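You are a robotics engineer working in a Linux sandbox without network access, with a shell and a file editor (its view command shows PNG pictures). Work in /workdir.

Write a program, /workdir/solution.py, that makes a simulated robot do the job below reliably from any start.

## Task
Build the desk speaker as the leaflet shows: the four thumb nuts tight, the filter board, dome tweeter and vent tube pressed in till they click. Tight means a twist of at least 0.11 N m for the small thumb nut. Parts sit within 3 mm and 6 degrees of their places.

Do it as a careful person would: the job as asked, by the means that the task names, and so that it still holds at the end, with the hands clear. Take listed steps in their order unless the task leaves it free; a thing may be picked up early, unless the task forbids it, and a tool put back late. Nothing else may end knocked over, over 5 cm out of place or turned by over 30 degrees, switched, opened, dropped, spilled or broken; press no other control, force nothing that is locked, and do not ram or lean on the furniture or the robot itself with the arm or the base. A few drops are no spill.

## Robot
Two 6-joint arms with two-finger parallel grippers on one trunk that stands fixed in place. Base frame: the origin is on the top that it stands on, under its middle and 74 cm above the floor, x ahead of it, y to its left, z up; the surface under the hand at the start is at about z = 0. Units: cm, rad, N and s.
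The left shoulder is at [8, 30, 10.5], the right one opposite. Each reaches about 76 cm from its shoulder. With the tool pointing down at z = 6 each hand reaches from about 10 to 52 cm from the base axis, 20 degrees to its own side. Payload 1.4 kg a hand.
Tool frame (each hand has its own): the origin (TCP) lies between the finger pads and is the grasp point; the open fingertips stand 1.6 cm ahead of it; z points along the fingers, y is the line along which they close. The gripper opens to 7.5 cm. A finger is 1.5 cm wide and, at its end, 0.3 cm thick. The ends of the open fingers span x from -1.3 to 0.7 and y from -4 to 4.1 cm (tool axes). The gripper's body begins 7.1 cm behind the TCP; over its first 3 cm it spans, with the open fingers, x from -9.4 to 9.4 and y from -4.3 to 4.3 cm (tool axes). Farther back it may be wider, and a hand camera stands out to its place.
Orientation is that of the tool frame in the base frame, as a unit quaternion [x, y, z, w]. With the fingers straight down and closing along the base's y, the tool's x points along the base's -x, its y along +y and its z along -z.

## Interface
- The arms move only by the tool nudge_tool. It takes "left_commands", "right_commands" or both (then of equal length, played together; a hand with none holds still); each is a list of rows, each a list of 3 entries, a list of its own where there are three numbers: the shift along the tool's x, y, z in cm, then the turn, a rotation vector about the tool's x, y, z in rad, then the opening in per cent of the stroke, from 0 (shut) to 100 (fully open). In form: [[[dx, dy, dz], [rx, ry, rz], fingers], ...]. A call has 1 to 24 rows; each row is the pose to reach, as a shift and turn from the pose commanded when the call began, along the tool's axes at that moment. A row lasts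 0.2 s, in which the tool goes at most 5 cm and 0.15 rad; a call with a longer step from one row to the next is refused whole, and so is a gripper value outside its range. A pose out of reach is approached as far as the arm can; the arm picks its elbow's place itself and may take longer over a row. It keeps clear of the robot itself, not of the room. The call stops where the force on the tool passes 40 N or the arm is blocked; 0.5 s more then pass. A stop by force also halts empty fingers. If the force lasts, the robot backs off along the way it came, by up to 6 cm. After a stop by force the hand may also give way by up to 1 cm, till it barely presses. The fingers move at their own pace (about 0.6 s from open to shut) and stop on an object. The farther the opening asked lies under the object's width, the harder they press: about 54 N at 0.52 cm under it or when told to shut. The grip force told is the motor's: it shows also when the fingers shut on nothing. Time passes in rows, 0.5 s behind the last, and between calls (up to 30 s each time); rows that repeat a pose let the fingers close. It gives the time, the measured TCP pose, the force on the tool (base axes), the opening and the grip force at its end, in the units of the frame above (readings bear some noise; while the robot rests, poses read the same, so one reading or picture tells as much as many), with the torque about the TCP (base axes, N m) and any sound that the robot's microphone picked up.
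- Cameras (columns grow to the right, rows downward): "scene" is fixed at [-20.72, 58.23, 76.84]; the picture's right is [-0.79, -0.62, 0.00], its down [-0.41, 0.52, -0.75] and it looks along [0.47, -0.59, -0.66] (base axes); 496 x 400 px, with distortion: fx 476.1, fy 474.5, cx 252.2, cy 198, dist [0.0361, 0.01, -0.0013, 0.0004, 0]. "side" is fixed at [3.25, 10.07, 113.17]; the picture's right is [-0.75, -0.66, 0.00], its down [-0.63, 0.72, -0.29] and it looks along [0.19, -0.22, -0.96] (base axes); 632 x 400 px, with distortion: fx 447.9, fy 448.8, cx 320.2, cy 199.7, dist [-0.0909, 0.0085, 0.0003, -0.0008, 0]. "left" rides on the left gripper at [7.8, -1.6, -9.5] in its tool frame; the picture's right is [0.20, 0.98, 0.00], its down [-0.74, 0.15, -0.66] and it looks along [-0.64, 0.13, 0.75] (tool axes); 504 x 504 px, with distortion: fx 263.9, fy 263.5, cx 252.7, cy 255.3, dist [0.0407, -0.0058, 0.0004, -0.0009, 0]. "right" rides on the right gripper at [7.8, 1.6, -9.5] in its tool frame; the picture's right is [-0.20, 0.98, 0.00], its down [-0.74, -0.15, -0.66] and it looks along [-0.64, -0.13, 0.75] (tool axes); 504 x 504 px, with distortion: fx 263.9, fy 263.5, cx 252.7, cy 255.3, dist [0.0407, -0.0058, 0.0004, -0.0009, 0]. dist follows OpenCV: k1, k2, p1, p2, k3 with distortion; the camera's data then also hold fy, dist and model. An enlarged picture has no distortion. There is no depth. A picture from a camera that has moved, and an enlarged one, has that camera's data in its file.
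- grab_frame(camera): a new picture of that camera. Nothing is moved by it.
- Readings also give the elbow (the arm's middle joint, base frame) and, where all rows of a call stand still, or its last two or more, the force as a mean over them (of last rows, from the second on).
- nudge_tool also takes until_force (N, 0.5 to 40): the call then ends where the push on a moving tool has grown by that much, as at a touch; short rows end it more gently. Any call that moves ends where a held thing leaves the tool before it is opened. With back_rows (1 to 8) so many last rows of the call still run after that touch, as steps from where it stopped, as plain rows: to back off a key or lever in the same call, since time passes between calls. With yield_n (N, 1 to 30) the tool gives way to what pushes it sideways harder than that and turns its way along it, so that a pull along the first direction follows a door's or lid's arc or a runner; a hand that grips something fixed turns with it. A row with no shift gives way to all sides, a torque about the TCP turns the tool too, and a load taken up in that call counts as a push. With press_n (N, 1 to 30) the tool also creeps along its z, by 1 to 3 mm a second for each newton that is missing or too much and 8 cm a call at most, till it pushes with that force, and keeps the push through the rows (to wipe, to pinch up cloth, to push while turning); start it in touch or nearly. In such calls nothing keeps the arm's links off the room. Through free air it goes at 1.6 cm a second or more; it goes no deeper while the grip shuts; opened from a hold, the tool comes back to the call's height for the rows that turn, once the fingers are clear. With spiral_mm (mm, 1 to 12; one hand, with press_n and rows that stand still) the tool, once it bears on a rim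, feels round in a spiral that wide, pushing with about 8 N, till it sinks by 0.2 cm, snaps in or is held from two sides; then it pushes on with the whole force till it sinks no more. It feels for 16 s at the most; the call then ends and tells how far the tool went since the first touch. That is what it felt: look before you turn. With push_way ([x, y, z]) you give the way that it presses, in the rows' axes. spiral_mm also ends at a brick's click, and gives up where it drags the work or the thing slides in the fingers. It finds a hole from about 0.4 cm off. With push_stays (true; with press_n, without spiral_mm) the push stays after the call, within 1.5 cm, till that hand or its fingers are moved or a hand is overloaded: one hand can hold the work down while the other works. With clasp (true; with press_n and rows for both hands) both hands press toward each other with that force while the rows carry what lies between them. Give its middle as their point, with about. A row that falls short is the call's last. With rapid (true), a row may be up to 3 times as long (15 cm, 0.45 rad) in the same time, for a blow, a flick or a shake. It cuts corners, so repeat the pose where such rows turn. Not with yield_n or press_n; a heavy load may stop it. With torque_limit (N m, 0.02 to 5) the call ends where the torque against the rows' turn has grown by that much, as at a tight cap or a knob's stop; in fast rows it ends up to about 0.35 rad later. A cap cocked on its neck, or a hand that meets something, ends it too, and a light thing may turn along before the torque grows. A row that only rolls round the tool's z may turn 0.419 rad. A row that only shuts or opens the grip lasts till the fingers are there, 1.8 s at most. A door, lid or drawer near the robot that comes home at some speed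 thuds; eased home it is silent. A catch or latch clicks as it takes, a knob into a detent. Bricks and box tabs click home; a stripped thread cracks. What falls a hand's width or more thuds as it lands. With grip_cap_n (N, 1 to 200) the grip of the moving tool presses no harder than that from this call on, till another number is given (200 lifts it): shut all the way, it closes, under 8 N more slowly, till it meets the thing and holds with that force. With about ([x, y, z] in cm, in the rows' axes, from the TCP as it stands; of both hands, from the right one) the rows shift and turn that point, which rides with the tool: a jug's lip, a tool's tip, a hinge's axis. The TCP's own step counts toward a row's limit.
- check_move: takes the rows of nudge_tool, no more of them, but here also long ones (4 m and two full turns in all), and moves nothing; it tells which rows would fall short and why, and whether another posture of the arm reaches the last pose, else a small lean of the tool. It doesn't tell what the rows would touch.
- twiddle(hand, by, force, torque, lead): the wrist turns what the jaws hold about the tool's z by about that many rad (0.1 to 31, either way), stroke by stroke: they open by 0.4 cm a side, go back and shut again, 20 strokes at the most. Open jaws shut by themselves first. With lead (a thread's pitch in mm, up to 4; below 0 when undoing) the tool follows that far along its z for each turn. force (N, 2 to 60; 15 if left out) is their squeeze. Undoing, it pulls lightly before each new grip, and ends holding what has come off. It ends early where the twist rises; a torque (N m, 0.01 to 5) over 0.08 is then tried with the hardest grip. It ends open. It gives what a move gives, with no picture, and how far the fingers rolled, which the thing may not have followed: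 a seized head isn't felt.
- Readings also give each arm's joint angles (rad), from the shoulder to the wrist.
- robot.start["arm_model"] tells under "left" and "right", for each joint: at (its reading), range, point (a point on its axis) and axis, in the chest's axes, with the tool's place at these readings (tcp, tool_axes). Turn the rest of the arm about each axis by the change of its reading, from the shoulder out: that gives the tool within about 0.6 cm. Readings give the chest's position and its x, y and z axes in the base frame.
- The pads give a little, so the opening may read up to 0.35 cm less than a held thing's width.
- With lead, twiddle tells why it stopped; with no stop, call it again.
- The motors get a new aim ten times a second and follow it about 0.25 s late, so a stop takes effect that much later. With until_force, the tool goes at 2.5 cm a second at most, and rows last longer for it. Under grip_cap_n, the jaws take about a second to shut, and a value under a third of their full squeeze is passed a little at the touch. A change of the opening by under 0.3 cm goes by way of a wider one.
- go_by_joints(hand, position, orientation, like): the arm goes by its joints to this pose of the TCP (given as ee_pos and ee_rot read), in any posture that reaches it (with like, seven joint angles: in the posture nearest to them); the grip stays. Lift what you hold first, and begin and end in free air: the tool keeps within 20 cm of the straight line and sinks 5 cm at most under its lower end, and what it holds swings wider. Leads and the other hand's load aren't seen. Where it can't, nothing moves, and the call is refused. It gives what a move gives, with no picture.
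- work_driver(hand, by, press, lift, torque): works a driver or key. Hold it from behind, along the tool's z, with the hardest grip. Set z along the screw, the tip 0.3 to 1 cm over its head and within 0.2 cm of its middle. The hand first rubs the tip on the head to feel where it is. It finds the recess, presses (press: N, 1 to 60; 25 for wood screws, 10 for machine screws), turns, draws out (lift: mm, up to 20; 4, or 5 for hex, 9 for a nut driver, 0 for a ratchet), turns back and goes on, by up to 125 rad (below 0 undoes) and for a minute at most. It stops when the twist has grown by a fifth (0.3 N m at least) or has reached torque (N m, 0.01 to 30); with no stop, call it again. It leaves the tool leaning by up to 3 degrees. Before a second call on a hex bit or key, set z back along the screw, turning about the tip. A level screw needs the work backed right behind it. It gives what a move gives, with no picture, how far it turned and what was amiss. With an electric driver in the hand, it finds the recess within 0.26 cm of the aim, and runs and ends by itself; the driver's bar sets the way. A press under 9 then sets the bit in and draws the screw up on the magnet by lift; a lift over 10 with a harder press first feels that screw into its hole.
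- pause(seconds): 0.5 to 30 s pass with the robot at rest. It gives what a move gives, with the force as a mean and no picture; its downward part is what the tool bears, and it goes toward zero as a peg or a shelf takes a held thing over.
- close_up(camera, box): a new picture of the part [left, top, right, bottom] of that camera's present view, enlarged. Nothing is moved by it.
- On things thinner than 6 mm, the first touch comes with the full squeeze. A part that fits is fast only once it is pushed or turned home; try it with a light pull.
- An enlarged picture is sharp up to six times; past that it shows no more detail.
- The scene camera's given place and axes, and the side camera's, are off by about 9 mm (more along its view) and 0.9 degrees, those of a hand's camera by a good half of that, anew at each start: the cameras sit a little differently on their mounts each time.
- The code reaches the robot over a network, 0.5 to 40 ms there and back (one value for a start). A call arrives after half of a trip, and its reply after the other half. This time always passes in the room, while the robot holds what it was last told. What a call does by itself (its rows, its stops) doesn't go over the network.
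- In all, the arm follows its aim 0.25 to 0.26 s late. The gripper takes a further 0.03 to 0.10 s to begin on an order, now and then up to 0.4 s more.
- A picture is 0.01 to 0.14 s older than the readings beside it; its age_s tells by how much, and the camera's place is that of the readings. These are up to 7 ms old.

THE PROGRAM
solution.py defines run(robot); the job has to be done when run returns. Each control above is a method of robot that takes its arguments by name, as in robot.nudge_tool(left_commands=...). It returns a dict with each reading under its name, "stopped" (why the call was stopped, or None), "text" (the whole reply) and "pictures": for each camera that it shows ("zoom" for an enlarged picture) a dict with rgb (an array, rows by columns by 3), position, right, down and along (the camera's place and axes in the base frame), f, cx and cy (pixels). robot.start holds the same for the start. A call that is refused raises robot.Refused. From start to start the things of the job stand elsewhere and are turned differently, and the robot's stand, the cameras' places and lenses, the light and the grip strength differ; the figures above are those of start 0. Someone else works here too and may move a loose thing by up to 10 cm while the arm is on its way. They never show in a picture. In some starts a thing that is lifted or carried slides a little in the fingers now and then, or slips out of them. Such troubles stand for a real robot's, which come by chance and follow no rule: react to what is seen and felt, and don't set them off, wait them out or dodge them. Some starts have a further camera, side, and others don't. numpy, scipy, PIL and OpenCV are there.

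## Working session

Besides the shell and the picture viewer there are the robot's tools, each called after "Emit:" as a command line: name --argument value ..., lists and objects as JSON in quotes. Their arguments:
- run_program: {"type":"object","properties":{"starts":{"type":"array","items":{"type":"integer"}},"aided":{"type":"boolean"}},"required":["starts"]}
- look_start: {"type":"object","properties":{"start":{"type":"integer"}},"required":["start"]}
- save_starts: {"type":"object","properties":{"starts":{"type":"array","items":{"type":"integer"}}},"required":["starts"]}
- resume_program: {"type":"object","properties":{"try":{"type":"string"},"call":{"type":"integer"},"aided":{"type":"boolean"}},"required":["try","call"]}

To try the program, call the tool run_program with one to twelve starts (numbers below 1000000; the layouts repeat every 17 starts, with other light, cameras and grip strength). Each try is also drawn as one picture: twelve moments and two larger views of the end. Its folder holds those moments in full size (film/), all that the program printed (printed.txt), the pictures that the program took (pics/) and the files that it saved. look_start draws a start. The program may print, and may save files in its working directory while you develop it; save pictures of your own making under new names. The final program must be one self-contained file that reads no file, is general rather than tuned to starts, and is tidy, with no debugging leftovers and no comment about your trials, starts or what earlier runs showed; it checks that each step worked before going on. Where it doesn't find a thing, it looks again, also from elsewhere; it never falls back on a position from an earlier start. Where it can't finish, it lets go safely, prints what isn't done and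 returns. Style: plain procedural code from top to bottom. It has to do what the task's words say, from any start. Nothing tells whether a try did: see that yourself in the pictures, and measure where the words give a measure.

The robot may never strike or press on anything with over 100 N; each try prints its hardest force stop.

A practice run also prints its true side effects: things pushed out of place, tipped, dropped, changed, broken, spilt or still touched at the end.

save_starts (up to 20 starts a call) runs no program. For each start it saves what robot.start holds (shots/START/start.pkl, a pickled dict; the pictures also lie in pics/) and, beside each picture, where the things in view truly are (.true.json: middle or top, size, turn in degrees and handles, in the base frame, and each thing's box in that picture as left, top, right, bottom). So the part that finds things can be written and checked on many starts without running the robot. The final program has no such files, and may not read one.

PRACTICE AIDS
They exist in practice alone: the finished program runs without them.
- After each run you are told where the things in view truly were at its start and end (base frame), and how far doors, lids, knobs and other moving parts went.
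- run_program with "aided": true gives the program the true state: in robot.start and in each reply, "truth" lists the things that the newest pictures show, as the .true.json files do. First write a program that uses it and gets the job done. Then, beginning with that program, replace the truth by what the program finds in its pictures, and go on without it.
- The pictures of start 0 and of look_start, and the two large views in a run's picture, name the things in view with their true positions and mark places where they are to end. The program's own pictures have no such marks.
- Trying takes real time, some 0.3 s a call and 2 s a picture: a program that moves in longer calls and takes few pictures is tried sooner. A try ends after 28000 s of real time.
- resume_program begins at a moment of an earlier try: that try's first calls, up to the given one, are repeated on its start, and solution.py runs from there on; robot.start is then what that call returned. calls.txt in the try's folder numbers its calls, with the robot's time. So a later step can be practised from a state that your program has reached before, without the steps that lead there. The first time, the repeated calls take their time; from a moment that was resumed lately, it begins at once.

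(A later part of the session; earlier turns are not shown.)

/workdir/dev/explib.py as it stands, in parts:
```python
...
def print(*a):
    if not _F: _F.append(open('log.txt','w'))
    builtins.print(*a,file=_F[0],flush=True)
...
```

```bash
cd /workdir && cat dev/vis.py
```

```text
from scipy.spatial import ConvexHull

# Colours as (lightness, red - green, blue - green) of the logarithms, with their spreads.
COLOURS = {
    "table": ((0.0, -0.205, -0.18), (0.3, 0.035, 0.035)),
    "oak": ((0.15, 0.25, -0.68), (0.4, 0.08, 0.2)),
    "walnut": ((-0.3, 0.4, -0.25), (0.4, 0.1, 0.12)),
    "pale": ((0.3, 0.2, -0.33), (0.35, 0.07, 0.13)),
    "black": ((-0.7, 0.0, 0.0), (0.4, 0.07, 0.07)),
    "hole": ((-1.2, 0.2, -0.2), (0.5, 0.25, 0.25)),
    "grey": ((0.0, 0.0, 0.02), (0.4, 0.04, 0.05)),
    "pcb": ((-0.4, -0.6, -0.35), (0.3, 0.2, 0.12)),
    "blue": ((-0.1, -0.4, 0.6), (0.3, 0.15, 0.15)),
    "copper": ((-0.3, 0.5, -0.6), (0.5, 0.18, 0.3)),
    "yellow": ((0.0, 0.15, -0.95), (0.45, 0.13, 0.25)),
    "steel": ((0.3, 0.02, -0.03), (0.4, 0.07, 0.1)),
}
NAMES = list(COLOURS)

def solid(points, colour, hole=False):
    points = np.array(points, float)
    hull = ConvexHull(points)
    eq = hull.equations
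    f, k = np.nonzero(hull.neighbors > np.arange(len(eq))[:, None])
    g = hull.neighbors[f, k]
    bent = np.sum(eq[f, :3] * eq[g, :3], 1) < 0.9999
    f, k, g = f[bent], k[bent], g[bent]
    ends = np.c_[hull.simplices[f, (k + 1) % 3], hull.simplices[f, (k + 2) % 3]]
    planes = eq[np.unique(np.round(eq, 4) + 0.0, axis=0, return_index=True)[1]]
    return dict(points=points, ends=ends, faces=np.stack([eq[f, :3], eq[g, :3]], 1), planes=planes, colour=NAMES.index(colour), hole=hole)

def box(xs, ys, zs, colour, hole=False):
    return solid([(x, y, z) for x in xs for y in ys for z in zs], colour, hole)

def lathe(x, y, profile, colour, hole=False):
    sides = 32 if max(r for r, z in profile) > 1.2 else 16
    a = np.arange(sides) * 2 * np.pi / sides
    k = 1 + np.pi ** 2 / sides ** 2 / 3
    return solid([(x + k * r * np.cos(t), y + k * r * np.sin(t), z) for r, z in profile for t in a], colour, hole)

def shape(*solids):
    first = np.cumsum([0] + [len(s["points"]) for s in solids])
    points = np.vstack([s["points"] for s in solids])
    middle = (points.min(0) + points.max(0)) / 2
    return dict(points=points, ends=np.vstack([s["ends"] + n for s, n in zip(solids, first)]),
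                faces=np.vstack([s["faces"] for s in solids]), planes=np.vstack([s["planes"] for s in solids]).astype(np.float32),
                starts=np.cumsum([0] + [len(s["planes"]) for s in solids])[:-1],
                colour=np.array([s["colour"] for s in solids]), hole=np.array([s["hole"] for s in solids]),
                middle=middle, radius=np.linalg.norm(points - middle, axis=1).max())

def apply(T, points):
    return np.asarray(points) @ T[:3, :3].T + T[:3, 3]

def cast(scene, rays):
    """Depth, colour and index of what the camera rays meet first; scene lists (shape, pose in the camera)."""
    depth, colour, which = np.full(len(rays), 1e4), np.zeros(len(rays), int), np.full(len(rays), -1)
    unit = rays / np.linalg.norm(rays, axis=1)[:, None]
    for n, (body, T) in enumerate(scene):
        c = apply(T, body["middle"])
        near = np.nonzero(c @ c - np.maximum(unit @ c, 0) ** 2 < body["radius"] ** 2)[0]
        if not len(near):
            continue
        normal = body["planes"][:, :3]
        slope = (rays[near] @ T[:3, :3]).astype(np.float32) @ normal.T + np.float32(1e-9)
        t = -(normal @ inv(T)[:3, 3] + body["planes"][:, 3]).astype(np.float32) / slope
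        enter = np.maximum.reduceat(np.where(slope < 0, t, -1e4), body["starts"], axis=1)
        leave = np.minimum.reduceat(np.where(slope > 0, t, 1e4), body["starts"], axis=1)
        tint = np.tile(body["colour"], (len(near), 1))
        for h in np.nonzero(body["hole"])[0]:
            inside = (enter[:, h] < leave[:, h])[:, None] & (enter > enter[:, h:h + 1] - 0.01) & (enter < leave[:, h:h + 1]) & ~body["hole"]
            enter = np.where(inside, leave[:, h:h + 1] + 0.005, enter)
            tint[inside] = body["colour"][h]
        enter[(enter >= leave) | (enter < 0) | body["hole"]] = 1e4
        best = enter.argmin(1)
        t = enter[np.arange(len(near)), best]
        front = t < depth[near]
        depth[near[front]], which[near[front]] = t[front], n
        colour[near[front]] = tint[np.arange(len(near)), best][front]
    return depth, colour, which

def tones(rgb):
    v = np.log(np.asarray(rgb, np.float32) + 8)
    return np.stack([v.mean(-1), v[..., 0] - v[..., 1], v[..., 2] - v[..., 1]], -1)

def likeness(image, colour):
    mean, spread = np.array(COLOURS[NAMES[colour]], np.float32)
    return 1 / (1 + np.sum(((image - mean) / spread) ** 2, -1) / 6) ** 3

def prepare(picture, balance=None):
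    rgb = picture["rgb"]
    K = np.array([[picture["f"], 0, picture["cx"]], [0, picture.get("fy", picture["f"]), picture["cy"]], [0, 0, 1]])
    if picture.get("dist") is not None:
        rgb = cv2.remap(rgb, *cv2.initUndistortRectifyMap(K, np.array(picture["dist"], float), None, K, rgb.shape[1::-1], cv2.CV_32FC1), cv2.INTER_LINEAR, borderMode=cv2.BORDER_REPLICATE)
    smooth = cv2.GaussianBlur(rgb.astype(np.float32), (0, 0), 0.7)
    image = tones(smooth)
    green = image[(np.abs(image[..., 1] + 0.205) < 0.1) & (np.abs(image[..., 2] + 0.18) < 0.08)]
    if len(green) > 0.02 * image[..., 0].size or balance is None:
        balance = np.median(green, 0) - COLOURS["table"][0] if len(green) > 50 else np.array([4.75, 0, 0])
    return dict(image=(image - balance).astype(np.float32), K=K, balance=balance, like={}, smooth=smooth, rgb=rgb)

def project(view, points):
    points = np.asarray(points)
    return points[..., :2] / np.maximum(points[..., 2:], 0.1) * np.diag(view["K"])[:2] + view["K"][:2, 2]

def rays_of(view, uv):
    return np.c_[(uv - view["K"][:2, 2]) / np.diag(view["K"])[:2], np.ones(len(uv))]

def in_view(view, uv, margin):
    return np.all((uv > margin) & (uv < np.array(view["image"].shape[1::-1]) - 1 - margin), -1)

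def outline(view, body, T, others, count=400, reach=2.0):
    """Points on the visible edges of a body, their normals in the picture and the colours at both sides."""
    a, b = body["points"][body["ends"][:, 0]], body["points"][body["ends"][:, 1]]
    facing = np.einsum("ijk,ik->ij", body["faces"], inv(T)[:3, 3] - a) > 0
    edge = (facing[:, 0] != facing[:, 1]) | (np.sum(body["faces"][:, 0] * body["faces"][:, 1], 1) < 0.8)
    edge &= (apply(T, a)[:, 2] > 1) & (apply(T, b)[:, 2] > 1)
    index = np.nonzero(edge)[0]
    along = project(view, apply(T, b[index])) - project(view, apply(T, a[index]))
    length = np.minimum(np.linalg.norm(along, axis=1), 700) + 1e-6
    marks = np.arange(0.5, length.sum(), max(3.0, length.sum() / (count * 4)))
    k = np.searchsorted(np.cumsum(length), marks)
    part = (np.cumsum(length)[k] - marks) / length[k]
    points = a[index[k]] + part[:, None] * (b - a)[index[k]]
    seen = apply(T, points)
    uv = project(view, seen)
    normal = along[k, ::-1] * [1, -1] / (np.linalg.norm(along[k], axis=1)[:, None] + 1e-9)
    keep = np.nonzero(in_view(view, uv, 5))[0]
    scene = [(body, T)] + others
    keep = keep[cast(scene, rays_of(view, uv[keep]))[0] > seen[keep, 2] - 0.06]
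    u, n, z = uv[keep], normal[keep], seen[keep, 2]
    d1, c1, w1 = cast(scene, rays_of(view, u - reach * n))
    d2, c2, w2 = cast(scene, rays_of(view, u + reach * n))
    pixel = z / view["K"][0, 0] * reach
    bend = np.abs(z / d1 + z / d2 - 2) * z / pixel
    good = ((c1 != c2) | (bend > 0.5)) & ((w1 == 0) | (w2 == 0)) & ((w1 == 0) | (d1 > z - 3 * pixel)) & ((w2 == 0) | (d2 > z - 3 * pixel))
    keep = keep[good]
    return dict(points=points[keep], uv=uv[keep], normal=normal[keep], sides=np.c_[c1[good], c2[good]], edge=index[k][keep], part=part[keep])

def lookup(image, uv):
    return cv2.remap(image, uv[..., 0].astype(np.float32), uv[..., 1].astype(np.float32), cv2.INTER_LINEAR, borderMode=cv2.BORDER_REPLICATE)

def twist(x):
    return pose(rotmat(x[3:]), x[:3])

def untwist(T):
    return np.r_[T[:3, 3], rotvec(T[:3, :3])]

def flow(view, T, points):
    """Pixel motion of the body's points for a small shift and turn of the body in its own axes."""
    p = apply(T, points)
    J = np.zeros((len(p), 2, 3))
    J[:, 0, 0], J[:, 1, 1] = view["K"][0, 0] / p[:, 2], view["K"][1, 1] / p[:, 2]
    J[:, :, 2] = -np.diag(view["K"])[:2] * p[:, :2] / p[:, 2:] ** 2
    J = J @ T[:3, :3]
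    return np.concatenate([J, np.cross(points[:, None], J)], 2)

def edge_offsets(view, edges, span):
    """Strength of the expected edge at each step along the normals."""
    t = np.arange(-span - 3, span + 4)
    n = edges["normal"][:, None]
    line = edges["uv"][:, None] + t[None, :, None] * n
    along = n[..., ::-1] * [1, -1]
    rgb = sum(lookup(view["smooth"], line + k * along) for k in (-1, 0, 1)) / 3
    profile = tones(rgb) - view["balance"]
    change = rgb[:, 4:-2] - rgb[:, 2:-4]
    step = np.sqrt(change.mean(2) ** 2 + 2 * (change[..., 0] - change[..., 1]) ** 2 + (change[..., 2] - change[..., 1]) ** 2)
    strength = step / (rgb[:, 3:-3].mean(2) + 25)
    fits = np.ones(step.shape)
    for side, part in ((0, profile[:, :-6]), (1, profile[:, 6:])):
        for c in np.unique(edges["sides"][:, side]):
            rows = edges["sides"][:, side] == c
            fits[rows] *= 0.1 + likeness(part[rows], c) ** 0.5
    return step, strength ** 2 / (strength ** 2 + 0.08 ** 2) * fits

def search(view, body, T, cov, others, rng):
    """Coarse pose: the draw from the prior whose colours agree best on both sides of the edges."""
    x, spread = np.zeros(6), cov
    info = np.linalg.inv(cov)
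    for turn in range(7):
        if turn % 2 == 0:
            start = x
            moved = T @ twist(x)
            scale = view["K"][0, 0] / max(apply(moved, body["middle"])[2], 3)
            edges = outline(view, body, moved, others, 200)
            if len(edges["uv"]) < 8:
                return T @ twist(x)
            pick = rng.permutation(len(edges["uv"]))[:200]
            uv, normal, J = edges["uv"][pick], edges["normal"][pick], flow(view, moved, edges["points"][pick])
            reach = np.clip(0.4 * np.sqrt(np.einsum("nia,ab,nib->n", J, spread, J).mean()), 2.5, max(3, 0.45 * scale))
            probes = np.vstack([uv - reach * normal, uv + reach * normal])
            colours = cast([(body, moved)] + others, rays_of(view, probes))[1]
            J = np.vstack([J, J]).astype(np.float32)
        draws = x + rng.standard_normal((1500 if turn < 2 else 600, 6)) @ np.linalg.cholesky(spread).T
        places = probes.astype(np.float32) + np.einsum("nia,ka->kni", J, (draws - start).astype(np.float32), optimize=True)
        score = np.zeros(len(draws))
        for c in np.unique(colours):
            if c not in view["like"]:
                view["like"][c] = np.log(0.03 + likeness(view["image"], c))
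            at = np.ascontiguousarray(places[:, colours == c])
            score += cv2.remap(view["like"][c], at, None, cv2.INTER_LINEAR, borderValue=-2.3).sum(1)
        score = score / len(probes) * 60 - 0.5 * np.einsum("ka,ab,kb->k", draws, info, draws)
        best = draws[np.argsort(-score)[:25]]
        weights = np.linspace(1, 0.05, 25) ** 2
        x = weights @ best / weights.sum()
        spread = 0.8 * np.cov(best.T, aweights=weights) + 0.15 * spread
    return T @ twist(x)

def refine(views, body, T, prior, cov, others, spans=(9, 5, 3, 2)):
    """Gauss-Newton fit of the body's edges. Returns the pose, its information and the share of edges found."""
    info = np.linalg.inv(cov)
    for span in spans:
        rows = []
        for view in views:
            edges = outline(view, body, T, others)
            if len(edges["uv"]):
                step, fits = edge_offsets(view, edges, 10)
                peak = (step[:, 1:-1] >= step[:, :-2]) & (step[:, 1:-1] > step[:, 2:])
                at = np.arange(-9, 10) + 0.5 * (step[:, :-2] - step[:, 2:]) / np.minimum(step[:, :-2] - 2 * step[:, 1:-1] + step[:, 2:], -1e-6)
                power = fits[:, 1:-1] * peak
                J = np.einsum("ni,nia->na", edges["normal"], flow(view, T, edges["points"]))
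                rows.append((np.where(peak, at, 99), power, J, edges, view))
        if sum(len(r[0]) for r in rows) < 8:
            return T, np.zeros((6, 6)), 0.0
        at, power, J = (np.vstack([r[k] for r in rows]) for k in range(3))
        x, gap = np.zeros(6), untwist(inv(prior) @ T)
        for width in np.geomspace(span, span / 2, 4):
            error = at - (J @ x)[:, None]
            weight = power / (1 + (error / width) ** 2) ** 2
            k = weight.argmax(1)[:, None]
            error, weight = np.take_along_axis(error, k, 1)[:, 0], np.take_along_axis(weight, k, 1)[:, 0]
            w = weight * min(1, 40 / (weight.sum() + 1e-9)) / max(0.7, width / 2) ** 2
            H = (J.T * w) @ J
            x = x + np.linalg.solve(H + info, J.T @ (w * error) - info @ (gap + x))
        T = T @ twist(x)
    DEBUG.update(rows=rows, error=error, weight=weight, x=x, J=J)
    return T, H, float(np.mean(weight > 0.12))
DEBUG = {}
```

```bash
cd /workdir && cat dev/mod.py dev/all.py dev/explib.py dev/data.py dev/mont.py
```

```text
G = dict(floor=1.2, wall=1.2, post=2.4, hx=10.3, hy=5.8, hr=0.415, pegx=-4.6, pegr=0.5, pegh=3.2, pegt=0.32, pegc=0.6, bayx=6.2, bw=2.03, bl=2.83, bt=0.32, bh=0.35, railx=1.8, slot=0.52, railw=0.5, raily=5.2, railz=6.4)
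def cabinet(g=G):
    s = [box((-11.5, 11.5), (-7, 7), (0, g['floor']), "oak")]
    f = g['floor']
    for k in (-1, 1):
        s.append(box((-11.5 + g['post'], 11.5 - g['post']), (k * 7, k * (7 - g['wall'])), (f, 7.2), "oak"))
        s.append(box((k * 11.5, k * (11.5 - g['wall'])), (-7 + g['post'], 7 - g['post']), (f, 7.2), "oak"))
        s.append(box((g['bayx'] + k * g['bw'], g['bayx'] + k * (g['bw'] + g['bt'])), (-g['bl'] - g['bt'], g['bl'] + g['bt']), (f, f + g['bh']), "black"))
        s.append(box((g['bayx'] - g['bw'], g['bayx'] + g['bw']), (k * g['bl'], k * (g['bl'] + g['bt'])), (f, f + g['bh']), "black"))
        for j in (-1, 1):
            s.append(box((k * 11.5, k * (11.5 - g['post'])), (j * 7, j * (7 - g['post'])), (f, 7.2), "walnut"))
            s.append(lathe(k * g['hx'], j * g['hy'], [(g['hr'], 5.2), (g['hr'], 7.2)], "hole", True))
            s.append(box((g['railx'] + j * g['slot'], g['railx'] + j * (g['slot'] + g['railw'])), (k * g['raily'], k * (7 - g['wall'])), (f, g['railz']), "pale"))
    s.append(lathe(g['pegx'], 0, [(g['pegr'], f), (g['pegr'], g['pegh'] - g['pegc']), (g['pegt'], g['pegh'])], "pale"))
    return shape(*s)
TABLE = shape(box((-300, 300), (-300, 300), (-1, 0), "table"))
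GF = dict(front=0.68, tipb=-0.4, tipi=-0.045, tipt=0.33, tip=1.6, kz=-0.87, kt=0.736, oz=-5.09, oi=0.368, ot=2.495, ob=-6.6, bz=-5.9, sz=-6.65, st=-6.2, sf=0.68, rz=-7.1, rx=-0.6, sl=3.3, bi=0.52, ry=4.1)
def gripper(arg, g=GF):
    hand, gap = arg
    s = []
    h = gap / 2
    m = 1 if hand == "right" else -1
    u = (g['tip'] - g['kz']) / (g['tip'] - g['oz'])
    ki = g['tipi'] + u * (g['oi'] - g['tipi']); kb = g['tipb'] + u * (g['ob'] - g['tipb'])
    for k in (-1, 1):
        tip = [(x, k * (h + y), g['tip']) for x in (g['front'], g['tipb']) for y in (g['tipi'], g['tipt'])]
        knee = [(x, k * (h + y), g['kz']) for x, y in ((g['front'], ki), (g['front'], g['kt']), (kb, ki), (kb, g['kt']))]
        root = [(x, k * (h + y), z) for x, y in ((g['front'], g['oi']), (g['front'], g['ot']), (g['ob'], g['oi']), (g['ob'], g['ot'])) for z in (g['oz'],)]
        s += [solid(tip + knee, "black"), solid(knee + root, "black")]
        s.append(box((g['front'], g['ob']), (k * (h + g['bi']), k * (h + g['ot'])), (g['oz'], g['bz']), "black"))
    s.append(box((g['sf'], -4), (m * (-h - g['ot']), m * (g['sl'] - h)), (g['st'], g['sz']), "black"))
    s.append(box((g['rx'], -8), (-g['ry'], g['ry']), (g['rz'], -12), "black"))
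    return shape(*s)
def mount(hand):
    s = 1 if hand == "left" else -1
    return pose(rotmat(rotvec(np.array([[.2025 * s, -.7385, -.6431], [.9792, .1528 * s, .1329 * s], [0, -.6567, .7542]]))), [7.8, -1.62 * s, -9.48])
import sys
for _f in ('kin','vis','mod','data'): exec(open(f'/workdir/dev/{_f}.py').read())
from mont import mont
np.set_printoptions(precision=3,suppress=True,linewidth=200)
def campose(p):
    return pose(rotmat(rotvec(np.array([p['right'],p['down'],p['along']]).T)),p['position'])
def getview(p):
    q=dict(p); q['rgb']=rgb(p); return prepare(q)
def draw(view,body,T,others,scale=1,col=(255,0,255),img=None):
    if img is None: img=cv2.resize(view['rgb'][:,:,::-1],None,fx=scale,fy=scale,interpolation=cv2.INTER_CUBIC)
    e=outline(view,body,T,others,600)
    for u in e['uv']: cv2.circle(img,tuple(np.round(((u+.5)*scale-.5)*16).astype(int)),10,col,-1,cv2.LINE_AA,4)
    return img
def rectify(view,T,z,xs,ys,s=50):
    X,Y=np.meshgrid(np.arange(xs[0],xs[1],1/s),np.arange(ys[1],ys[0],-1/s))
    uv=project(view,apply(T,np.stack([X,Y,X*0+z],-1)))
    img=lookup(view['rgb'][:,:,::-1].copy(),uv)
    for x in range(int(np.ceil(xs[0])),int(xs[1])+1):
        for y in range(int(np.ceil(ys[0])),int(ys[1])+1):
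            c=(int((x-xs[0])*s),int((ys[1]-y)*s)); cv2.circle(img,c,3 if x%5==0 and y%5==0 else 1,(255,0,0),-1)
    return img
def camcov(T,st,sr):
    """prior in the body's axes from an uncertain camera pose"""
    A=np.zeros((6,6)); Ti=inv(T); R=Ti[:3,:3]
    A[:3,:3]=R; A[3:,3:]=R; A[:3,3:]=np.cross(Ti[:3,3],R.T).T
    return A@np.diag([st**2]*3+[sr**2]*3)@A.T
def bundle(items, make, g, keys, iters=4, spans=(6,3,2), sig=0.5):
    """items: dict(views,T,prior,cov,others(callable of T),arg)"""
    g=dict(g)
    for it in range(iters):
        A=np.eye(len(keys))/sig**2; b=np.zeros(len(keys)); cache={}; sc=[]
        for m in items:
            arg=m.get('arg')
            if arg not in cache:
                B=make(arg,g); cache[arg]=(B,[(make(arg,{**g,k:g[k]+1e-3})['points']-B['points'])/1e-3 for k in keys])
            B,dV=cache[arg]
            m['T'],H,s=refine(m['views'],B,m['T'],m['prior'],m['cov'],m['others'](m['T']),spans if it<iters-2 else spans[-2:]); m['s']=s; m['B']=B; sc.append(s)
            if s<0.15: continue
            Jg=[]
            for at,power,J,e,view in DEBUG['rows']:
                ends=B['ends'][e['edge']]; p=e['part'][:,None]
                Jg.append(np.stack([np.sum(J[:,:3]*(d[ends[:,0]]*(1-p)+d[ends[:,1]]*p),1) for d in dV],1))
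            Jg=np.vstack(Jg); J=DEBUG['J']; w=DEBUG['weight']; r=DEBUG['error']
            w=w*min(1,100/w.sum())
            Hi=np.linalg.inv((J.T*w)@J+np.linalg.inv(m['cov'])); X=(Jg.T*w)@J
            gx=J.T@(w*r)-np.linalg.inv(m['cov'])@untwist(inv(m['prior'])@m['T'])
            A+=(Jg.T*w)@Jg-X@Hi@X.T; b+=Jg.T@(w*r)-X@Hi@gx
        d=np.linalg.solve(A,b)
        for k,x in zip(keys,d): g[k]=round(float(g[k]+1.3*x),3)
    print('share',np.round(np.percentile(sc,[0,10,50,90]),2),' '.join(f"{k}={g[k]}({s:.3f},{x:+.3f})" for k,s,x in zip(keys,np.sqrt(np.diag(np.linalg.inv(A))),d)))
    return g
import pickle, time
np.set_printoptions(precision=2,suppress=True,linewidth=200)
LOG=[]
import builtins
_F=[]
def print(*a):
    if not _F: _F.append(open('log.txt','w'))
    builtins.print(*a,file=_F[0],flush=True)
S={}
def rec(tag,r,**k):
    d={a:b for a,b in r.items() if a not in('pictures',)}
    d['pictures']={c:{a:(b if a!='rgb' else None) for a,b in p.items()} for c,p in (r.get('pictures') or {}).items()}
    d['tag']=tag; d.update(k); d['call']=S.get('n',0); LOG.append(d)
def call(robot,name,tag='',**k):
    S['n']=S.get('n',0)+1
    r=getattr(robot,name)(**k)
    if 'left_ee_pos' in r: S['r']=r
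    rec(tag or name,r,args=k,last={a:b for a,b in S.get('r',{}).items() if a not in('pictures','truth','text')})
    return r
def quat(T): return Rotation.from_matrix(T[:3,:3]).as_quat().tolist()
def gj(robot,hand,T):
    q,m=ik(hand,T)
    r=call(robot,'go_by_joints',hand=hand,position=T[:3,3].tolist(),orientation=quat(T),like=np.insert(q,2,0).tolist())
    S[hand]=T.copy(); show(r,hand,'gj'); return r
def show(r,hand,tag):
    M=tool(r,hand); T=S[hand]
    print(S['n'],tag,hand,f"t={r['time']:.1f}",'at',M[:3,3],'err',M[:3,3]-T[:3,3],np.degrees(rotvec(M[:3,:3]@T[:3,:3].T)),'F',r[hand+'_ft_force'],r[hand+'_moment'],'gap',r[hand+'_finger_gap'],r[hand+'_grasp_force'],r['stopped'], list(r.get('pictures') or []))
def mv(robot,hand,T,g=100,step=2.0,hold=0,**k):
    D=inv(S[hand])@T; v=rotvec(D[:3,:3]); n=int(max(1,np.ceil(np.linalg.norm(D[:3,3])/step),np.ceil(np.linalg.norm(v)/0.12)))
    rows=[[(D[:3,3]*(i+1)/n).tolist(),(v*(i+1)/n).tolist(),g] for i in range(n)]
    rows+=[rows[-1]]*hold
    r=call(robot,'nudge_tool',**{hand+'_commands':rows},**k)
    S[hand]=T.copy(); show(r,hand,'mv'); return r
def tp(hand,p,roll=0,tilt=0,side=0):
    d=np.array(p[:2])-BASE[hand][:2]; a=np.arctan2(d[1],d[0])
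    return pose(rz(a)@ry(-np.radians(tilt))@rx(np.radians(side))@rz(np.radians(roll))@DOWN,p)
def proj(pic,P):
    d=np.array(P)-pic['position']; z=d@pic['along']
    return np.array([pic['cx']+pic['f']*(d@pic['right'])/z,pic['cy']+pic['f']*(d@pic['down'])/z]),z
def zoom_on(robot,hand,pic,P,rad):
    c,z=proj(pic,P); w=min(250,max(42,pic['f']*rad/max(z,1)))
    c=np.clip(c,w,504-w)
    return call(robot,'close_up',camera=hand,box=[float(c[0]-w),float(c[1]-w),float(c[0]+w),float(c[1]+w)])
def save(): pickle.dump(LOG,open('log.pkl','wb'))
def look_pose(hand,P,dist,az,el,spin=0):
    """camera at dist from P, seen from azimuth az / elevation el; returns tool pose"""
    s=1 if hand=='left' else -1
    C=pose(np.array([[.2*s,.98,0],[-.74,.15*s,-.66],[-.64,.13*s,.75]]).T,[7.8,-1.6*s,-9.5])
    C[:3,:3]=rotmat(rotvec(C[:3,:3]))
    d=np.array([np.cos(el)*np.cos(az),np.cos(el)*np.sin(az),np.sin(el)])
    z=-d; x=np.cross(z,[0,0,-1.]); x/=np.linalg.norm(x); y=np.cross(z,x)
    W=pose(np.array([x,y,z]).T@rz(spin)@rx(-0.4),np.array(P)+dist*d)
    return W@inv(C)
def snap(robot,h,*Ps):
    pic=call(robot,'grab_frame',camera=h)['pictures'][h]
    for P,rad in Ps: zoom_on(robot,h,pic,P,rad)
def tgj(robot,h,T):
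    try: gj(robot,h,T); return True
    except robot.Refused as e: print('refused',e); return False
def far_zoom(robot,cam,P,rad):
    pic=robot.start['pictures'][cam]; c,z=proj(pic,P); w=max(34,pic['f']*rad/z)
    try: call(robot,'close_up',camera=cam,box=[float(c[0]-w),float(c[1]-w),float(c[0]+w),float(c[1]+w)])
    except robot.Refused as e: print('refused',e)
import pickle,glob,json,cv2,numpy as np
def load_run(d):
    LOG=pickle.load(open(d+'/log.pkl','rb'))
    files=sorted(f for f in glob.glob(d+'/pics/*.png') if not f.split('/')[-1].startswith('000'))
    out={};k=0
    for e in LOG:
        for c,p in e['pictures'].items():
            p=dict(p); p['file']=files[k]; k+=1
            p['hand']=e['args']['camera']; p['last']=e['last']; p['truth']=e.get('truth')
            out[int(p['file'].split('/')[-1][:3])]=p
    return out
def rgb(p):
    return cv2.imread(p['file'])[:,:,::-1].copy()
def load_json(f,hand):
    p=json.load(open(f[:-4]+'.json')); p['file']=f; p['hand']=hand
    for k in ('position','right','down','along'): p[k]=np.array(p[k])
    return p
import sys, cv2, numpy as np
def mont(files, out, cols=2, scale=1.0, label=True):
    ims=[cv2.imread(f) if isinstance(f,str) else f for f in files]
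    ims=[cv2.resize(i,None,fx=scale,fy=scale,interpolation=cv2.INTER_AREA if scale<1 else cv2.INTER_CUBIC) for i in ims]
    h=max(i.shape[0] for i in ims); w=max(i.shape[1] for i in ims)
    rows=(len(ims)+cols-1)//cols
    M=np.zeros((rows*h,cols*w,3),np.uint8)
    for k,i in enumerate(ims):
        y,x=(k//cols)*h,(k%cols)*w
        M[y:y+i.shape[0],x:x+i.shape[1]]=i
        if label and isinstance(files[k],str):
            p=files[k].split('/')
            t=p[-1][:-4] if p[0]!='shots' else p[1]
            cv2.putText(M,t,(x+3,y+14),0,0.5,(0,0,0),3); cv2.putText(M,t,(x+3,y+14),0,0.5,(0,255,255),1)
    cv2.imwrite(out,M)
if __name__=="__main__":
    mont(sys.argv[4:],sys.argv[1],int(sys.argv[2]),float(sys.argv[3]))
```

```bash
cd /workdir && P=runs/003_start3/pics; ls $P | head -5; python3 dev/mont.py dev/v/a.png 4 0.8 $P/044*.png $P/048*.png $P/053*.png $P/054*.png $P/057*.png $P/068*.png $P/061*.png $P/064*.png $P/037*.png $P/041*.png $P/030*.png $P/033*.png; cat shots/0/pics/000_scene.true.json | head -c 2500
```

```text
000_left.json
000_left.png
000_right.json
000_right.png
000_scene.json
{"time_s": 0.0, "things": [{"name": "desk speaker cabinet", "centre": [18.9, -12.8, 3.6], "size": [23.0, 14.0, 7.2], "yaw": 95.0, "tilt": 0, "foot_top_z": [0.0, 7.2], "box": [251, 153, 355, 255]}, {"name": "damping ring", "centre": [54.1, -47.3, 1.1], "size": [5.4, 5.4, 2.2], "yaw": 64.0, "tilt": 0, "foot_top_z": [0.0, 2.2], "box": [268, 92, 278, 107]}, {"name": "window brace", "centre": [35.0, -25.5, 3.6], "size": [0.9, 11.5, 5.9], "yaw": -90.0, "tilt": 0, "foot_top_z": [0.6, 6.5], "box": [260, 131, 299, 162]}, {"name": "walnut dowel", "centre": [52.7, -24.6, 1.5], "size": [0.8, 0.8, 3.0], "yaw": 3.0, "tilt": 0, "foot_top_z": [0.0, 3.0], "box": [223, 128, 226, 138]}, {"name":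 "walnut dowel", "centre": [43.4, -36.2, 1.5], "size": [0.8, 0.8, 3.0], "yaw": 70.0, "tilt": 0, "foot_top_z": [0.0, 3.0], "box": [274, 122, 278, 131]}, {"name": "walnut dowel", "centre": [26.3, -33.6, 1.5], "size": [0.8, 0.8, 3.0], "yaw": -37.0, "tilt": 0, "foot_top_z": [0.0, 3.0], "box": [321, 148, 325, 159]}, {"name": "front baffle", "centre": [28.8, 31.6, 1.9], "size": [23.0, 14.0, 2.6], "yaw": -177.0, "tilt": 3, "foot_top_z": [0.0, 3.8], "box": [52, 259, 182, 380]}, {"name": "bass driver", "centre": [25.0, 7.4, 3.5], "size": [11.0, 11.0, 7.0], "yaw": -175.0, "tilt": 0, "foot_top_z": [0.0, 7.0], "box": [200, 218, 253, 262]}, {"name": "filter board", "centre": [46.1, -18.4, 1.3], "size": [4.0, 5.6, 2.6], "yaw": -16.0, "tilt": 0, "foot_top_z": [0.0, 2.6], "box": [215, 143, 242, 164]}, {"name": "small thumb nut", "centre": [29.8, -4.4, 0.7], "size": [1.8, 1.8, 1.4], "yaw": 56.0, "tilt": 0, "foot_top_z": [0.0, 1.4], "box": [240, 205, 248, 213]}, {"name": "small thumb nut", "centre": [50.8, -34.2, 0.7], "size": [1.8, 1.8, 1.4], "yaw": -95.0, "tilt": 0, "foot_top_z": [0.0, 1.4], "box": [248, 119, 254, 126]}, {"name": "small thumb nut", "centre": [19.3, -39.5, 0.7], "size": [1.8, 1.8, 1.4], "yaw": -120.0, "tilt": 0, "foot_top_z": [0.0, 1.4], "box": [353, 151, 361, 159]}, {"name": "small thumb nut", "centre": [47.5, -44.2, 0.7], "size": [1.8, 1.8, 1.4], "yaw": -127.0, "tilt": 0, "foot_top_z": [0.0, 1.4], "box": [277, 109, 283, 115]}, {"name": "dome tweeter", "centre": [46.0, -0.6, 1.4], "size": [5.2, 5.2, 2.7], "yaw": 160.0, "tilt": 0, "foot_top_z": [0.0, 2.7], "box": [180, 176, 192, 195]}, {"name": "bass vent tube", "centre": [47.3, -8.6, 2.3], "size": [4.0, 4.0, 4.5], "yaw": 12.0, "tilt": 0, "foot_top_z": [0.0, 4.5], "box": [191, 155, 207, 177]}, {"name": "leaflet", "centre":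 [65.9, -2.7
```

View /workdir/dev/v/a.png

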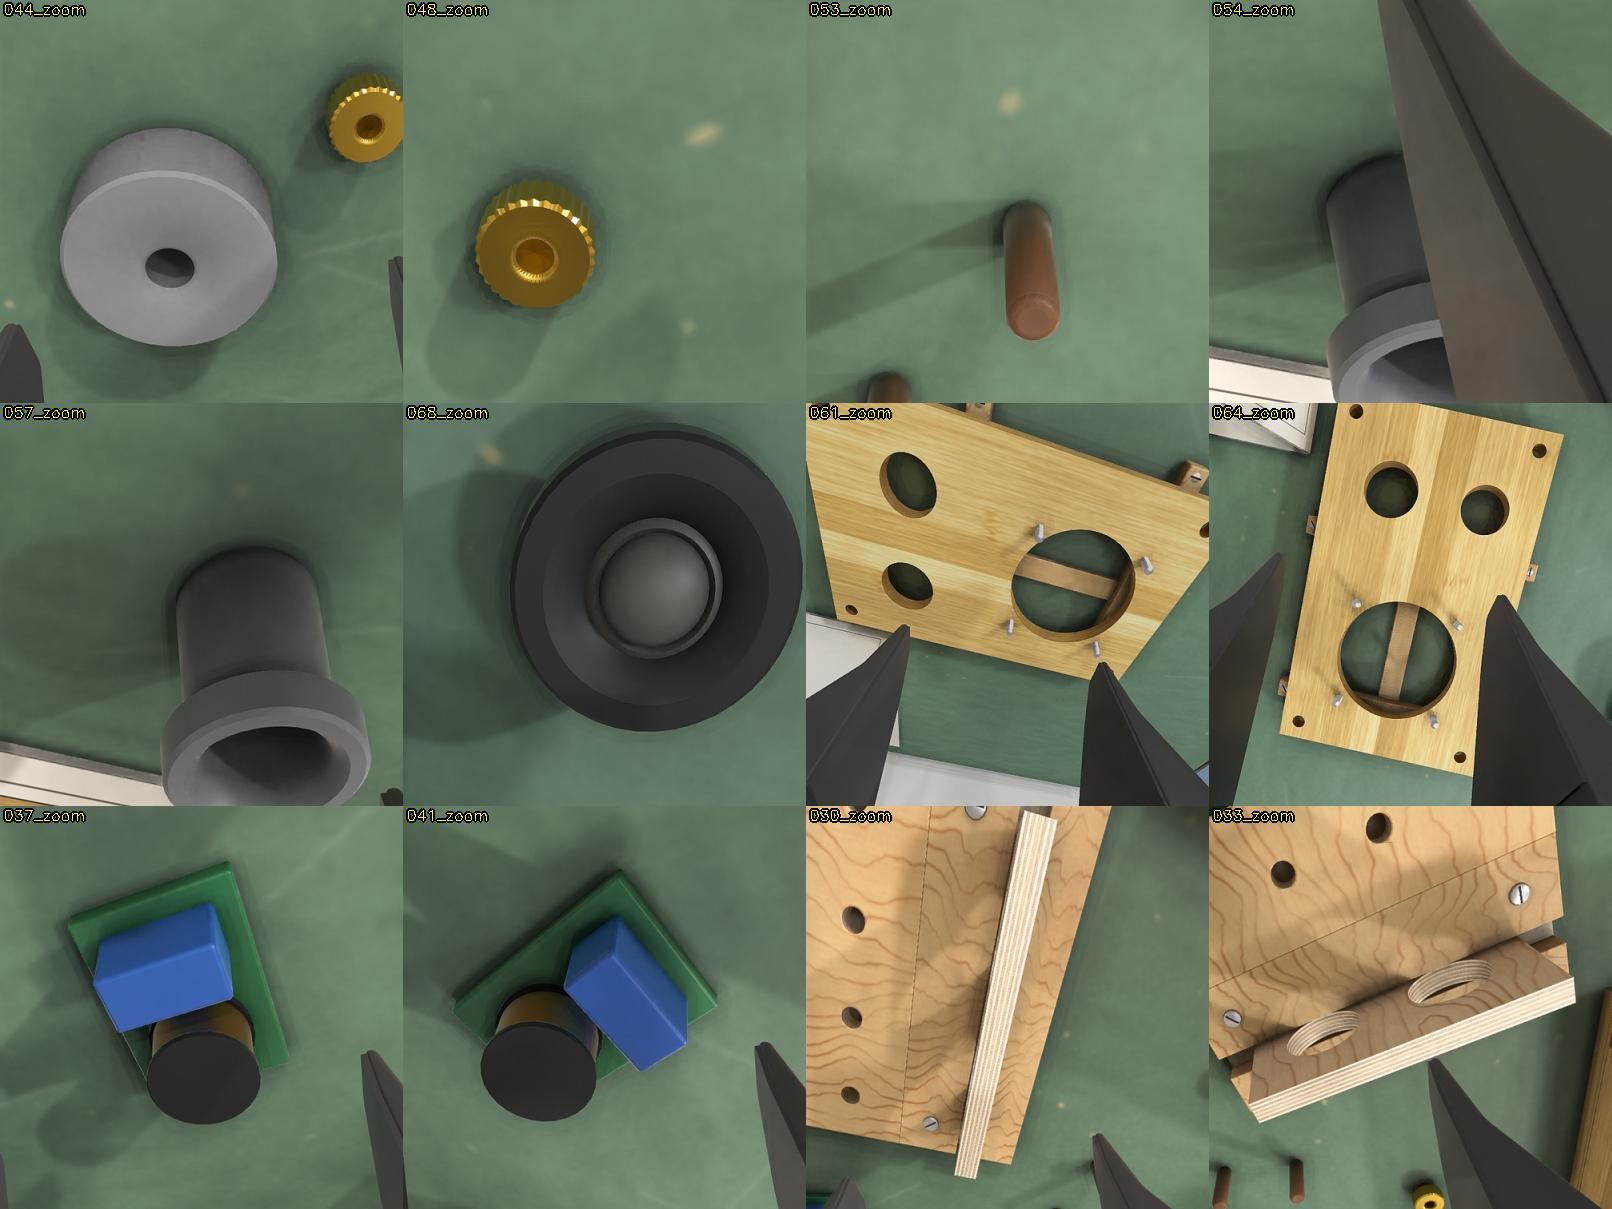

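View /workdir/start0/pics/000_side.png

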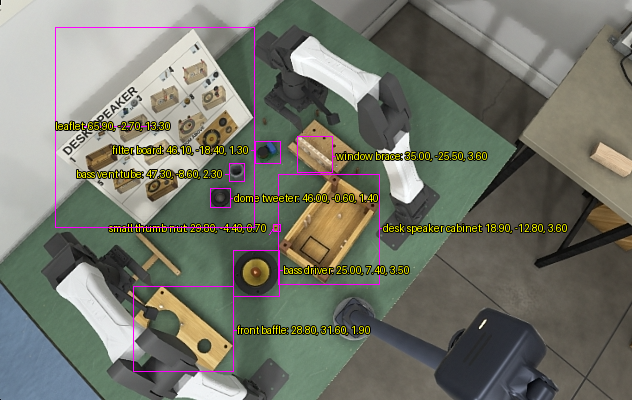

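```bash
cd /workdir && cat > dev/truth.py <<'E'
import json,glob,numpy as np
SHORT={'desk speaker cabinet':'cabinet','damping ring':'ring','window brace':'brace','walnut dowel':'dowel','front baffle':'baffle','bass driver':'driver','filter board':'board','small thumb nut':'nut','dome tweeter':'tweeter','bass vent tube':'tube'}
def things(n):
    out=[]
    for f in sorted(glob.glob(f'/workdir/shots/{n}/pics/*.true.json')):
        for t in json.load(open(f))['things']:
            if 'centre' in t and not any(o['name']==t['name'] and o['centre']==t['centre'] for o in out): out.append(t)
    return out
E
python3 - <<'E'
import sys; sys.path.insert(0,'dev')
from truth import *
for n in range(17):
    s=[]
    for t in sorted(things(n),key=lambda t:SHORT.get(t['name'],'z')):
        k=SHORT.get(t['name'])
        if not k: continue
        x,y=t['centre'][:2]; l=np.hypot(x-6,y-30); r=np.hypot(x-6,y+30)
        s.append(f"{k[:3]} {l:.0f}/{r:.0f}" + ('!' if min(l,r)>50 else ''))
    print(n,len(s),' '.join(s))
names=set(t['name'] for n in range(17) for t in things(n)); print(names)
E
```

```text
0 15 baf 23/66 boa 63/42 bra 63/29 cab 45/22 dow 72/47 dow 76/38 dow 67/21 dri 30/42 nut 42/35 nut 78/45 nut 71/16 nut 85/44 rin 91/51! tub 57/47 twe 50/50
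1 16 baf 57/102! boa 46/65 bra 39/45 cab 28/54 dow 53/38 dow 21/65 dow 27/36 dow 44/73 dri 18/73 nut 69/59! nut 50/39 nut 56/32 nut 60/42 rin 55/53! tub 32/71 twe 37/93
2 10 baf 73/62! boa 45/16 bra 38/38 cab 45/62 dri 73/79! nut 53/32 nut 60/40 rin 53/11 tub 54/51! twe 94/75!
3 16 baf 37/69 boa 70/40 bra 56/26 cab 35/28 dow 57/42 dow 53/36 dow 31/47 dow 56/39 dri 16/50 nut 80/40 nut 72/26 nut 76/24 nut 45/34 rin 85/42 tub 52/48 twe 19/67
4 16 baf 56/102! boa 18/50 bra 39/45 cab 28/61 dow 57/35 dow 53/41 dow 37/73 dow 54/48 dri 26/79 nut 56/23 nut 24/44 nut 33/37 nut 46/56 rin 66/50 tub 29/44 twe 18/77
5 15 baf 42/76 boa 40/53 bra 54/32 cab 34/37 dow 76/36 dow 60/15 dow 86/46 dri 15/62 nut 66/41 nut 70/36 nut 77/54! nut 71/21 rin 55/48 tub 74/44 twe 23/76
6 16 baf 46/85 boa 52/53! bra 54/32 cab 33/34 dow 58/51! dow 65/43 dow 47/17 dow 72/44 dri 38/63 nut 80/42 nut 64/24 nut 48/38 nut 72/47 rin 84/53! tub 67/49 twe 27/59
7 16 baf 42/68 boa 90/56! bra 63/29 cab 39/30 dow 54/17 dow 54/23 dow 81/34 dow 61/37 dri 29/50 nut 77/35 nut 68/49 nut 76/29 nut 54/40 rin 90/49 tub 78/43 twe 24/65
8 14 baf 54/102! boa 65/46 bra 39/45 cab 28/61 dow 18/48 dow 22/43 dri 17/74 nut 59/45 nut 41/29 nut 28/42 nut 57/22 rin 53/52! tub 44/80 twe 43/68
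9 16 baf 62/81! boa 34/50 bra 36/28 cab 16/52 dow 46/18 dow 33/27 dow 43/34 dow 27/48 dri 29/71 nut 47/37 nut 53/16 nut 50/26 nut 57/13 rin 46/14 tub 47/47 twe 54/87!
10 16 baf 54/100! boa 64/41 bra 39/45 cab 32/52 dow 24/41 dow 52/55! dow 27/63 dow 45/61 dri 28/80 nut 55/35 nut 64/52! nut 42/29 nut 15/48 rin 54/50 tub 22/61 twe 39/69
11 16 baf 48/94 boa 68/51! bra 39/45 cab 27/59 dow 15/50 dow 47/63 dow 43/74 dow 36/66 dri 23/77 nut 46/66 nut 18/47 nut 40/60 nut 51/28 rin 58/53! tub 38/73 twe 39/95
12 16 baf 54/101! boa 67/45 bra 39/45 cab 25/55 dow 61/62! dow 23/40 dow 42/61 dow 47/75 dri 16/73 nut 51/58! nut 60/53! nut 37/32 nut 49/27 rin 53/53! tub 38/66 twe 37/95
13 16 baf 83/69! boa 54/23 bra 40/31 cab 59/45 dow 51/54! dow 26/48 dow 37/28 dow 61/30 dri 52/67! nut 56/8 nut 36/41 nut 45/34 nut 22/39 rin 40/20 tub 51/18 twe 74/69!
14 16 baf 50/102! boa 45/58 bra 39/45 cab 25/61 dow 71/54! dow 39/56 dow 57/29 dow 25/45 dri 37/83 nut 60/59! nut 14/51 nut 50/36 nut 28/42 rin 32/50 tub 43/65 twe 20/79
15 16 baf 56/102! boa 45/59 bra 39/45 cab 23/61 dow 57/29 dow 38/58 dow 63/37 dow 31/39 dri 28/80 nut 62/40 nut 36/33 nut 61/51! nut 49/33 rin 55/52! tub 41/73 twe 38/96
16 15 baf 48/94 boa 45/68 bra 39/45 cab 21/56 dow 45/60 dow 55/51! dow 62/50! dow 42/56 dri 23/76 nut 58/28 nut 39/56 nut 58/57! rin 64/39 tub 65/60! twe 36/90
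{'small thumb nut', 'damping ring', 'bass driver', 'desk speaker cabinet', 'dome tweeter', 'front baffle', 'leaflet', 'walnut dowel', 'filter board', 'bass vent tube', 'window brace'}
```

```bash
cd /workdir && python3 - <<'E'
import sys; sys.path.insert(0,'dev')
from truth import *
for n in range(17):
    for t in things(n):
        if t['name']=='leaflet': print(n,{k:v for k,v in t.items() if k not in('box','name')})
print([ {k:v for k,v in t.items() if k!='box'} for t in things(0)][-2:])
print(json.load(open('shots/0/pics/000_scene.true.json')).keys())
E
cat dev/e2.py; python3 dev/mont.py dev/v/a.png 3 0.8 shots/{1,2,9,13,6,14}/pics/000_side.png
```

```text
0 {'centre': [65.9, -2.7, 13.3], 'size': [42.0, 19.3, 26.5], 'yaw': -90.0, 'tilt': 0, 'foot_top_z': [0.0, 26.5]}
5 {'centre': [66.4, 4.0, 13.3], 'size': [42.0, 19.3, 26.5], 'yaw': -90.0, 'tilt': 0, 'foot_top_z': [0.0, 26.5]}
8 {'centre': [65.2, 22.3, 13.3], 'size': [42.0, 19.3, 26.5], 'yaw': -88.0, 'tilt': 0, 'foot_top_z': [0.0, 26.5]}
16 {'centre': [66.4, 24.0, 13.3], 'size': [42.0, 19.3, 26.5], 'yaw': -90.0, 'tilt': 0, 'foot_top_z': [0.0, 26.5]}
[{'name': 'bass vent tube', 'centre': [47.3, -8.6, 2.3], 'size': [4.0, 4.0, 4.5], 'yaw': 12.0, 'tilt': 0, 'foot_top_z': [0.0, 4.5]}, {'name': 'leaflet', 'centre': [65.9, -2.7, 13.3], 'size': [42.0, 19.3, 26.5], 'yaw': -90.0, 'tilt': 0, 'foot_top_z': [0.0, 26.5]}]
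dict_keys(['time_s', 'things'])
def run(robot):
    S['r']=robot.start
    for h in ('left','right'): S[h]=tool(robot.start,h)
    for h in ('left','right'):
        y=BASE[h][1]
        mv(robot,h,tp(h,[35,y,22],0,25))
    h='right'
    # fingers over the empty table
    tgj(robot,h,tp(h,[22,-42,14],0,0))
    for g in (100,75,50,25,10,0):
        mv(robot,h,S[h],g,hold=3); snap(robot,h); call(robot,'close_up',camera=h,box=[140,180,360,400])
    mv(robot,h,S[h],100,hold=3)
    # leaflet
    tgj(robot,h,tp(h,[45,-8,22],0,40)); snap(robot,h,([68,9,17],5),([68,1,17],5),([68,-9,17],5),([62,-9,9],5),([60,-7,3],7))
    tgj(robot,h,tp(h,[35,-30,22],0,25))
    h='left'
    tgj(robot,h,tp(h,[24,34,14],0,0))
    tgj(robot,h,tp(h,[26,34,9],90,0,20)); snap(robot,h,([24,34,1.4],4),([17,19,4],8))
    tgj(robot,h,tp(h,[22,24,16],0,10))
    tgj(robot,h,tp(h,[20,17,13],0,0)); snap(robot,h,([17,19,4],8))
    tgj(robot,h,tp(h,[19,19,13],60,0,-20)); snap(robot,h,([17,19,4],8))
    tgj(robot,h,tp(h,[35,30,22],0,25))
    # side views from the other arm
    h='right'
    tgj(robot,h,tp(h,[30,0,14],0,30))
    tgj(robot,h,tp(h,[33,2,8],20,40)); snap(robot,h,([17,19,4],8),([24,34,1.4],4),([43,29,2],14),([43,35,2],6),([46,-4,2],4))
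    tgj(robot,h,tp(h,[30,0,16],0,30))
    tgj(robot,h,tp(h,[35,-30,22],0,25))
    h='left'
    tgj(robot,h,tp(h,[36,6,14],0,30))
    tgj(robot,h,tp(h,[36,4,7],0,45)); snap(robot,h,([46,-4,2],4),([30,-20,3],8),([46,-28,1.3],5),([41,-14,1.5],5),([35,-30,30],22))
    tgj(robot,h,tp(h,[36,6,14],0,30))
    tgj(robot,h,tp(h,[35,30,22],0,25))
    rng=np.random.default_rng(1)
    for h in ('right','left'):
        n=0
        while n<30:
            T=look_pose(h,np.array([16,-3.7,5])+rng.normal(0,1.5,3),rng.uniform(22,36),rng.uniform(-np.pi,np.pi),rng.uniform(.7,1.5),rng.uniform(-np.pi,np.pi))
            if ik(h,T)[1]<0.05 or T[2,3]<14 or T[2,2]>-.7 or np.hypot(*T[:2,3])<15: continue
            if tgj(robot,h,T):
                S['cal']=1; snap(robot,h); n+=1
        tgj(robot,h,tp(h,[35,BASE[h][1],22],0,25))
    save()
```

View /workdir/dev/v/a.png

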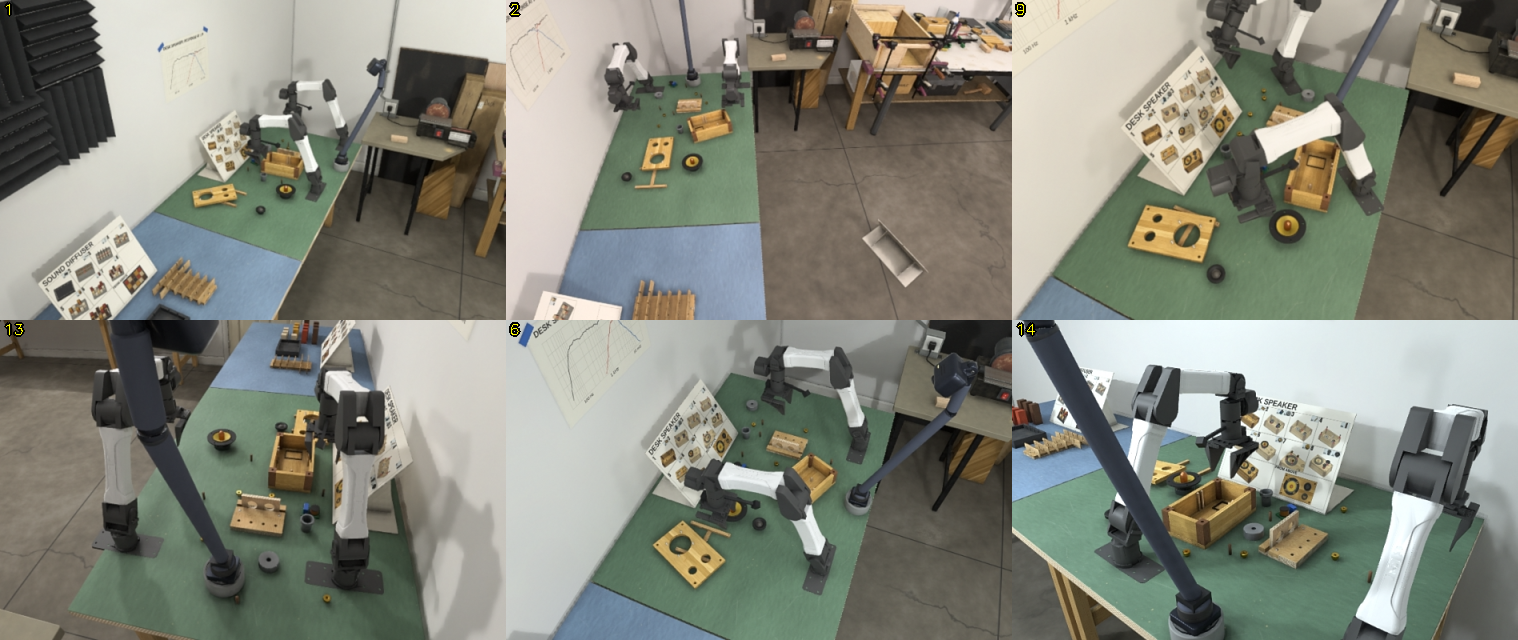

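```bash
cd /workdir && P=runs/005_start3/pics; python3 dev/mont.py dev/v/a.png 4 0.8 $P/037*.png $P/038*.png $P/042*.png $P/046*.png $P/050*.png $P/051*.png $P/055*.png $P/062*.png $P/063*.png $P/064*.png $P/065*.png $P/029*.png
```

```text
(no output)
```

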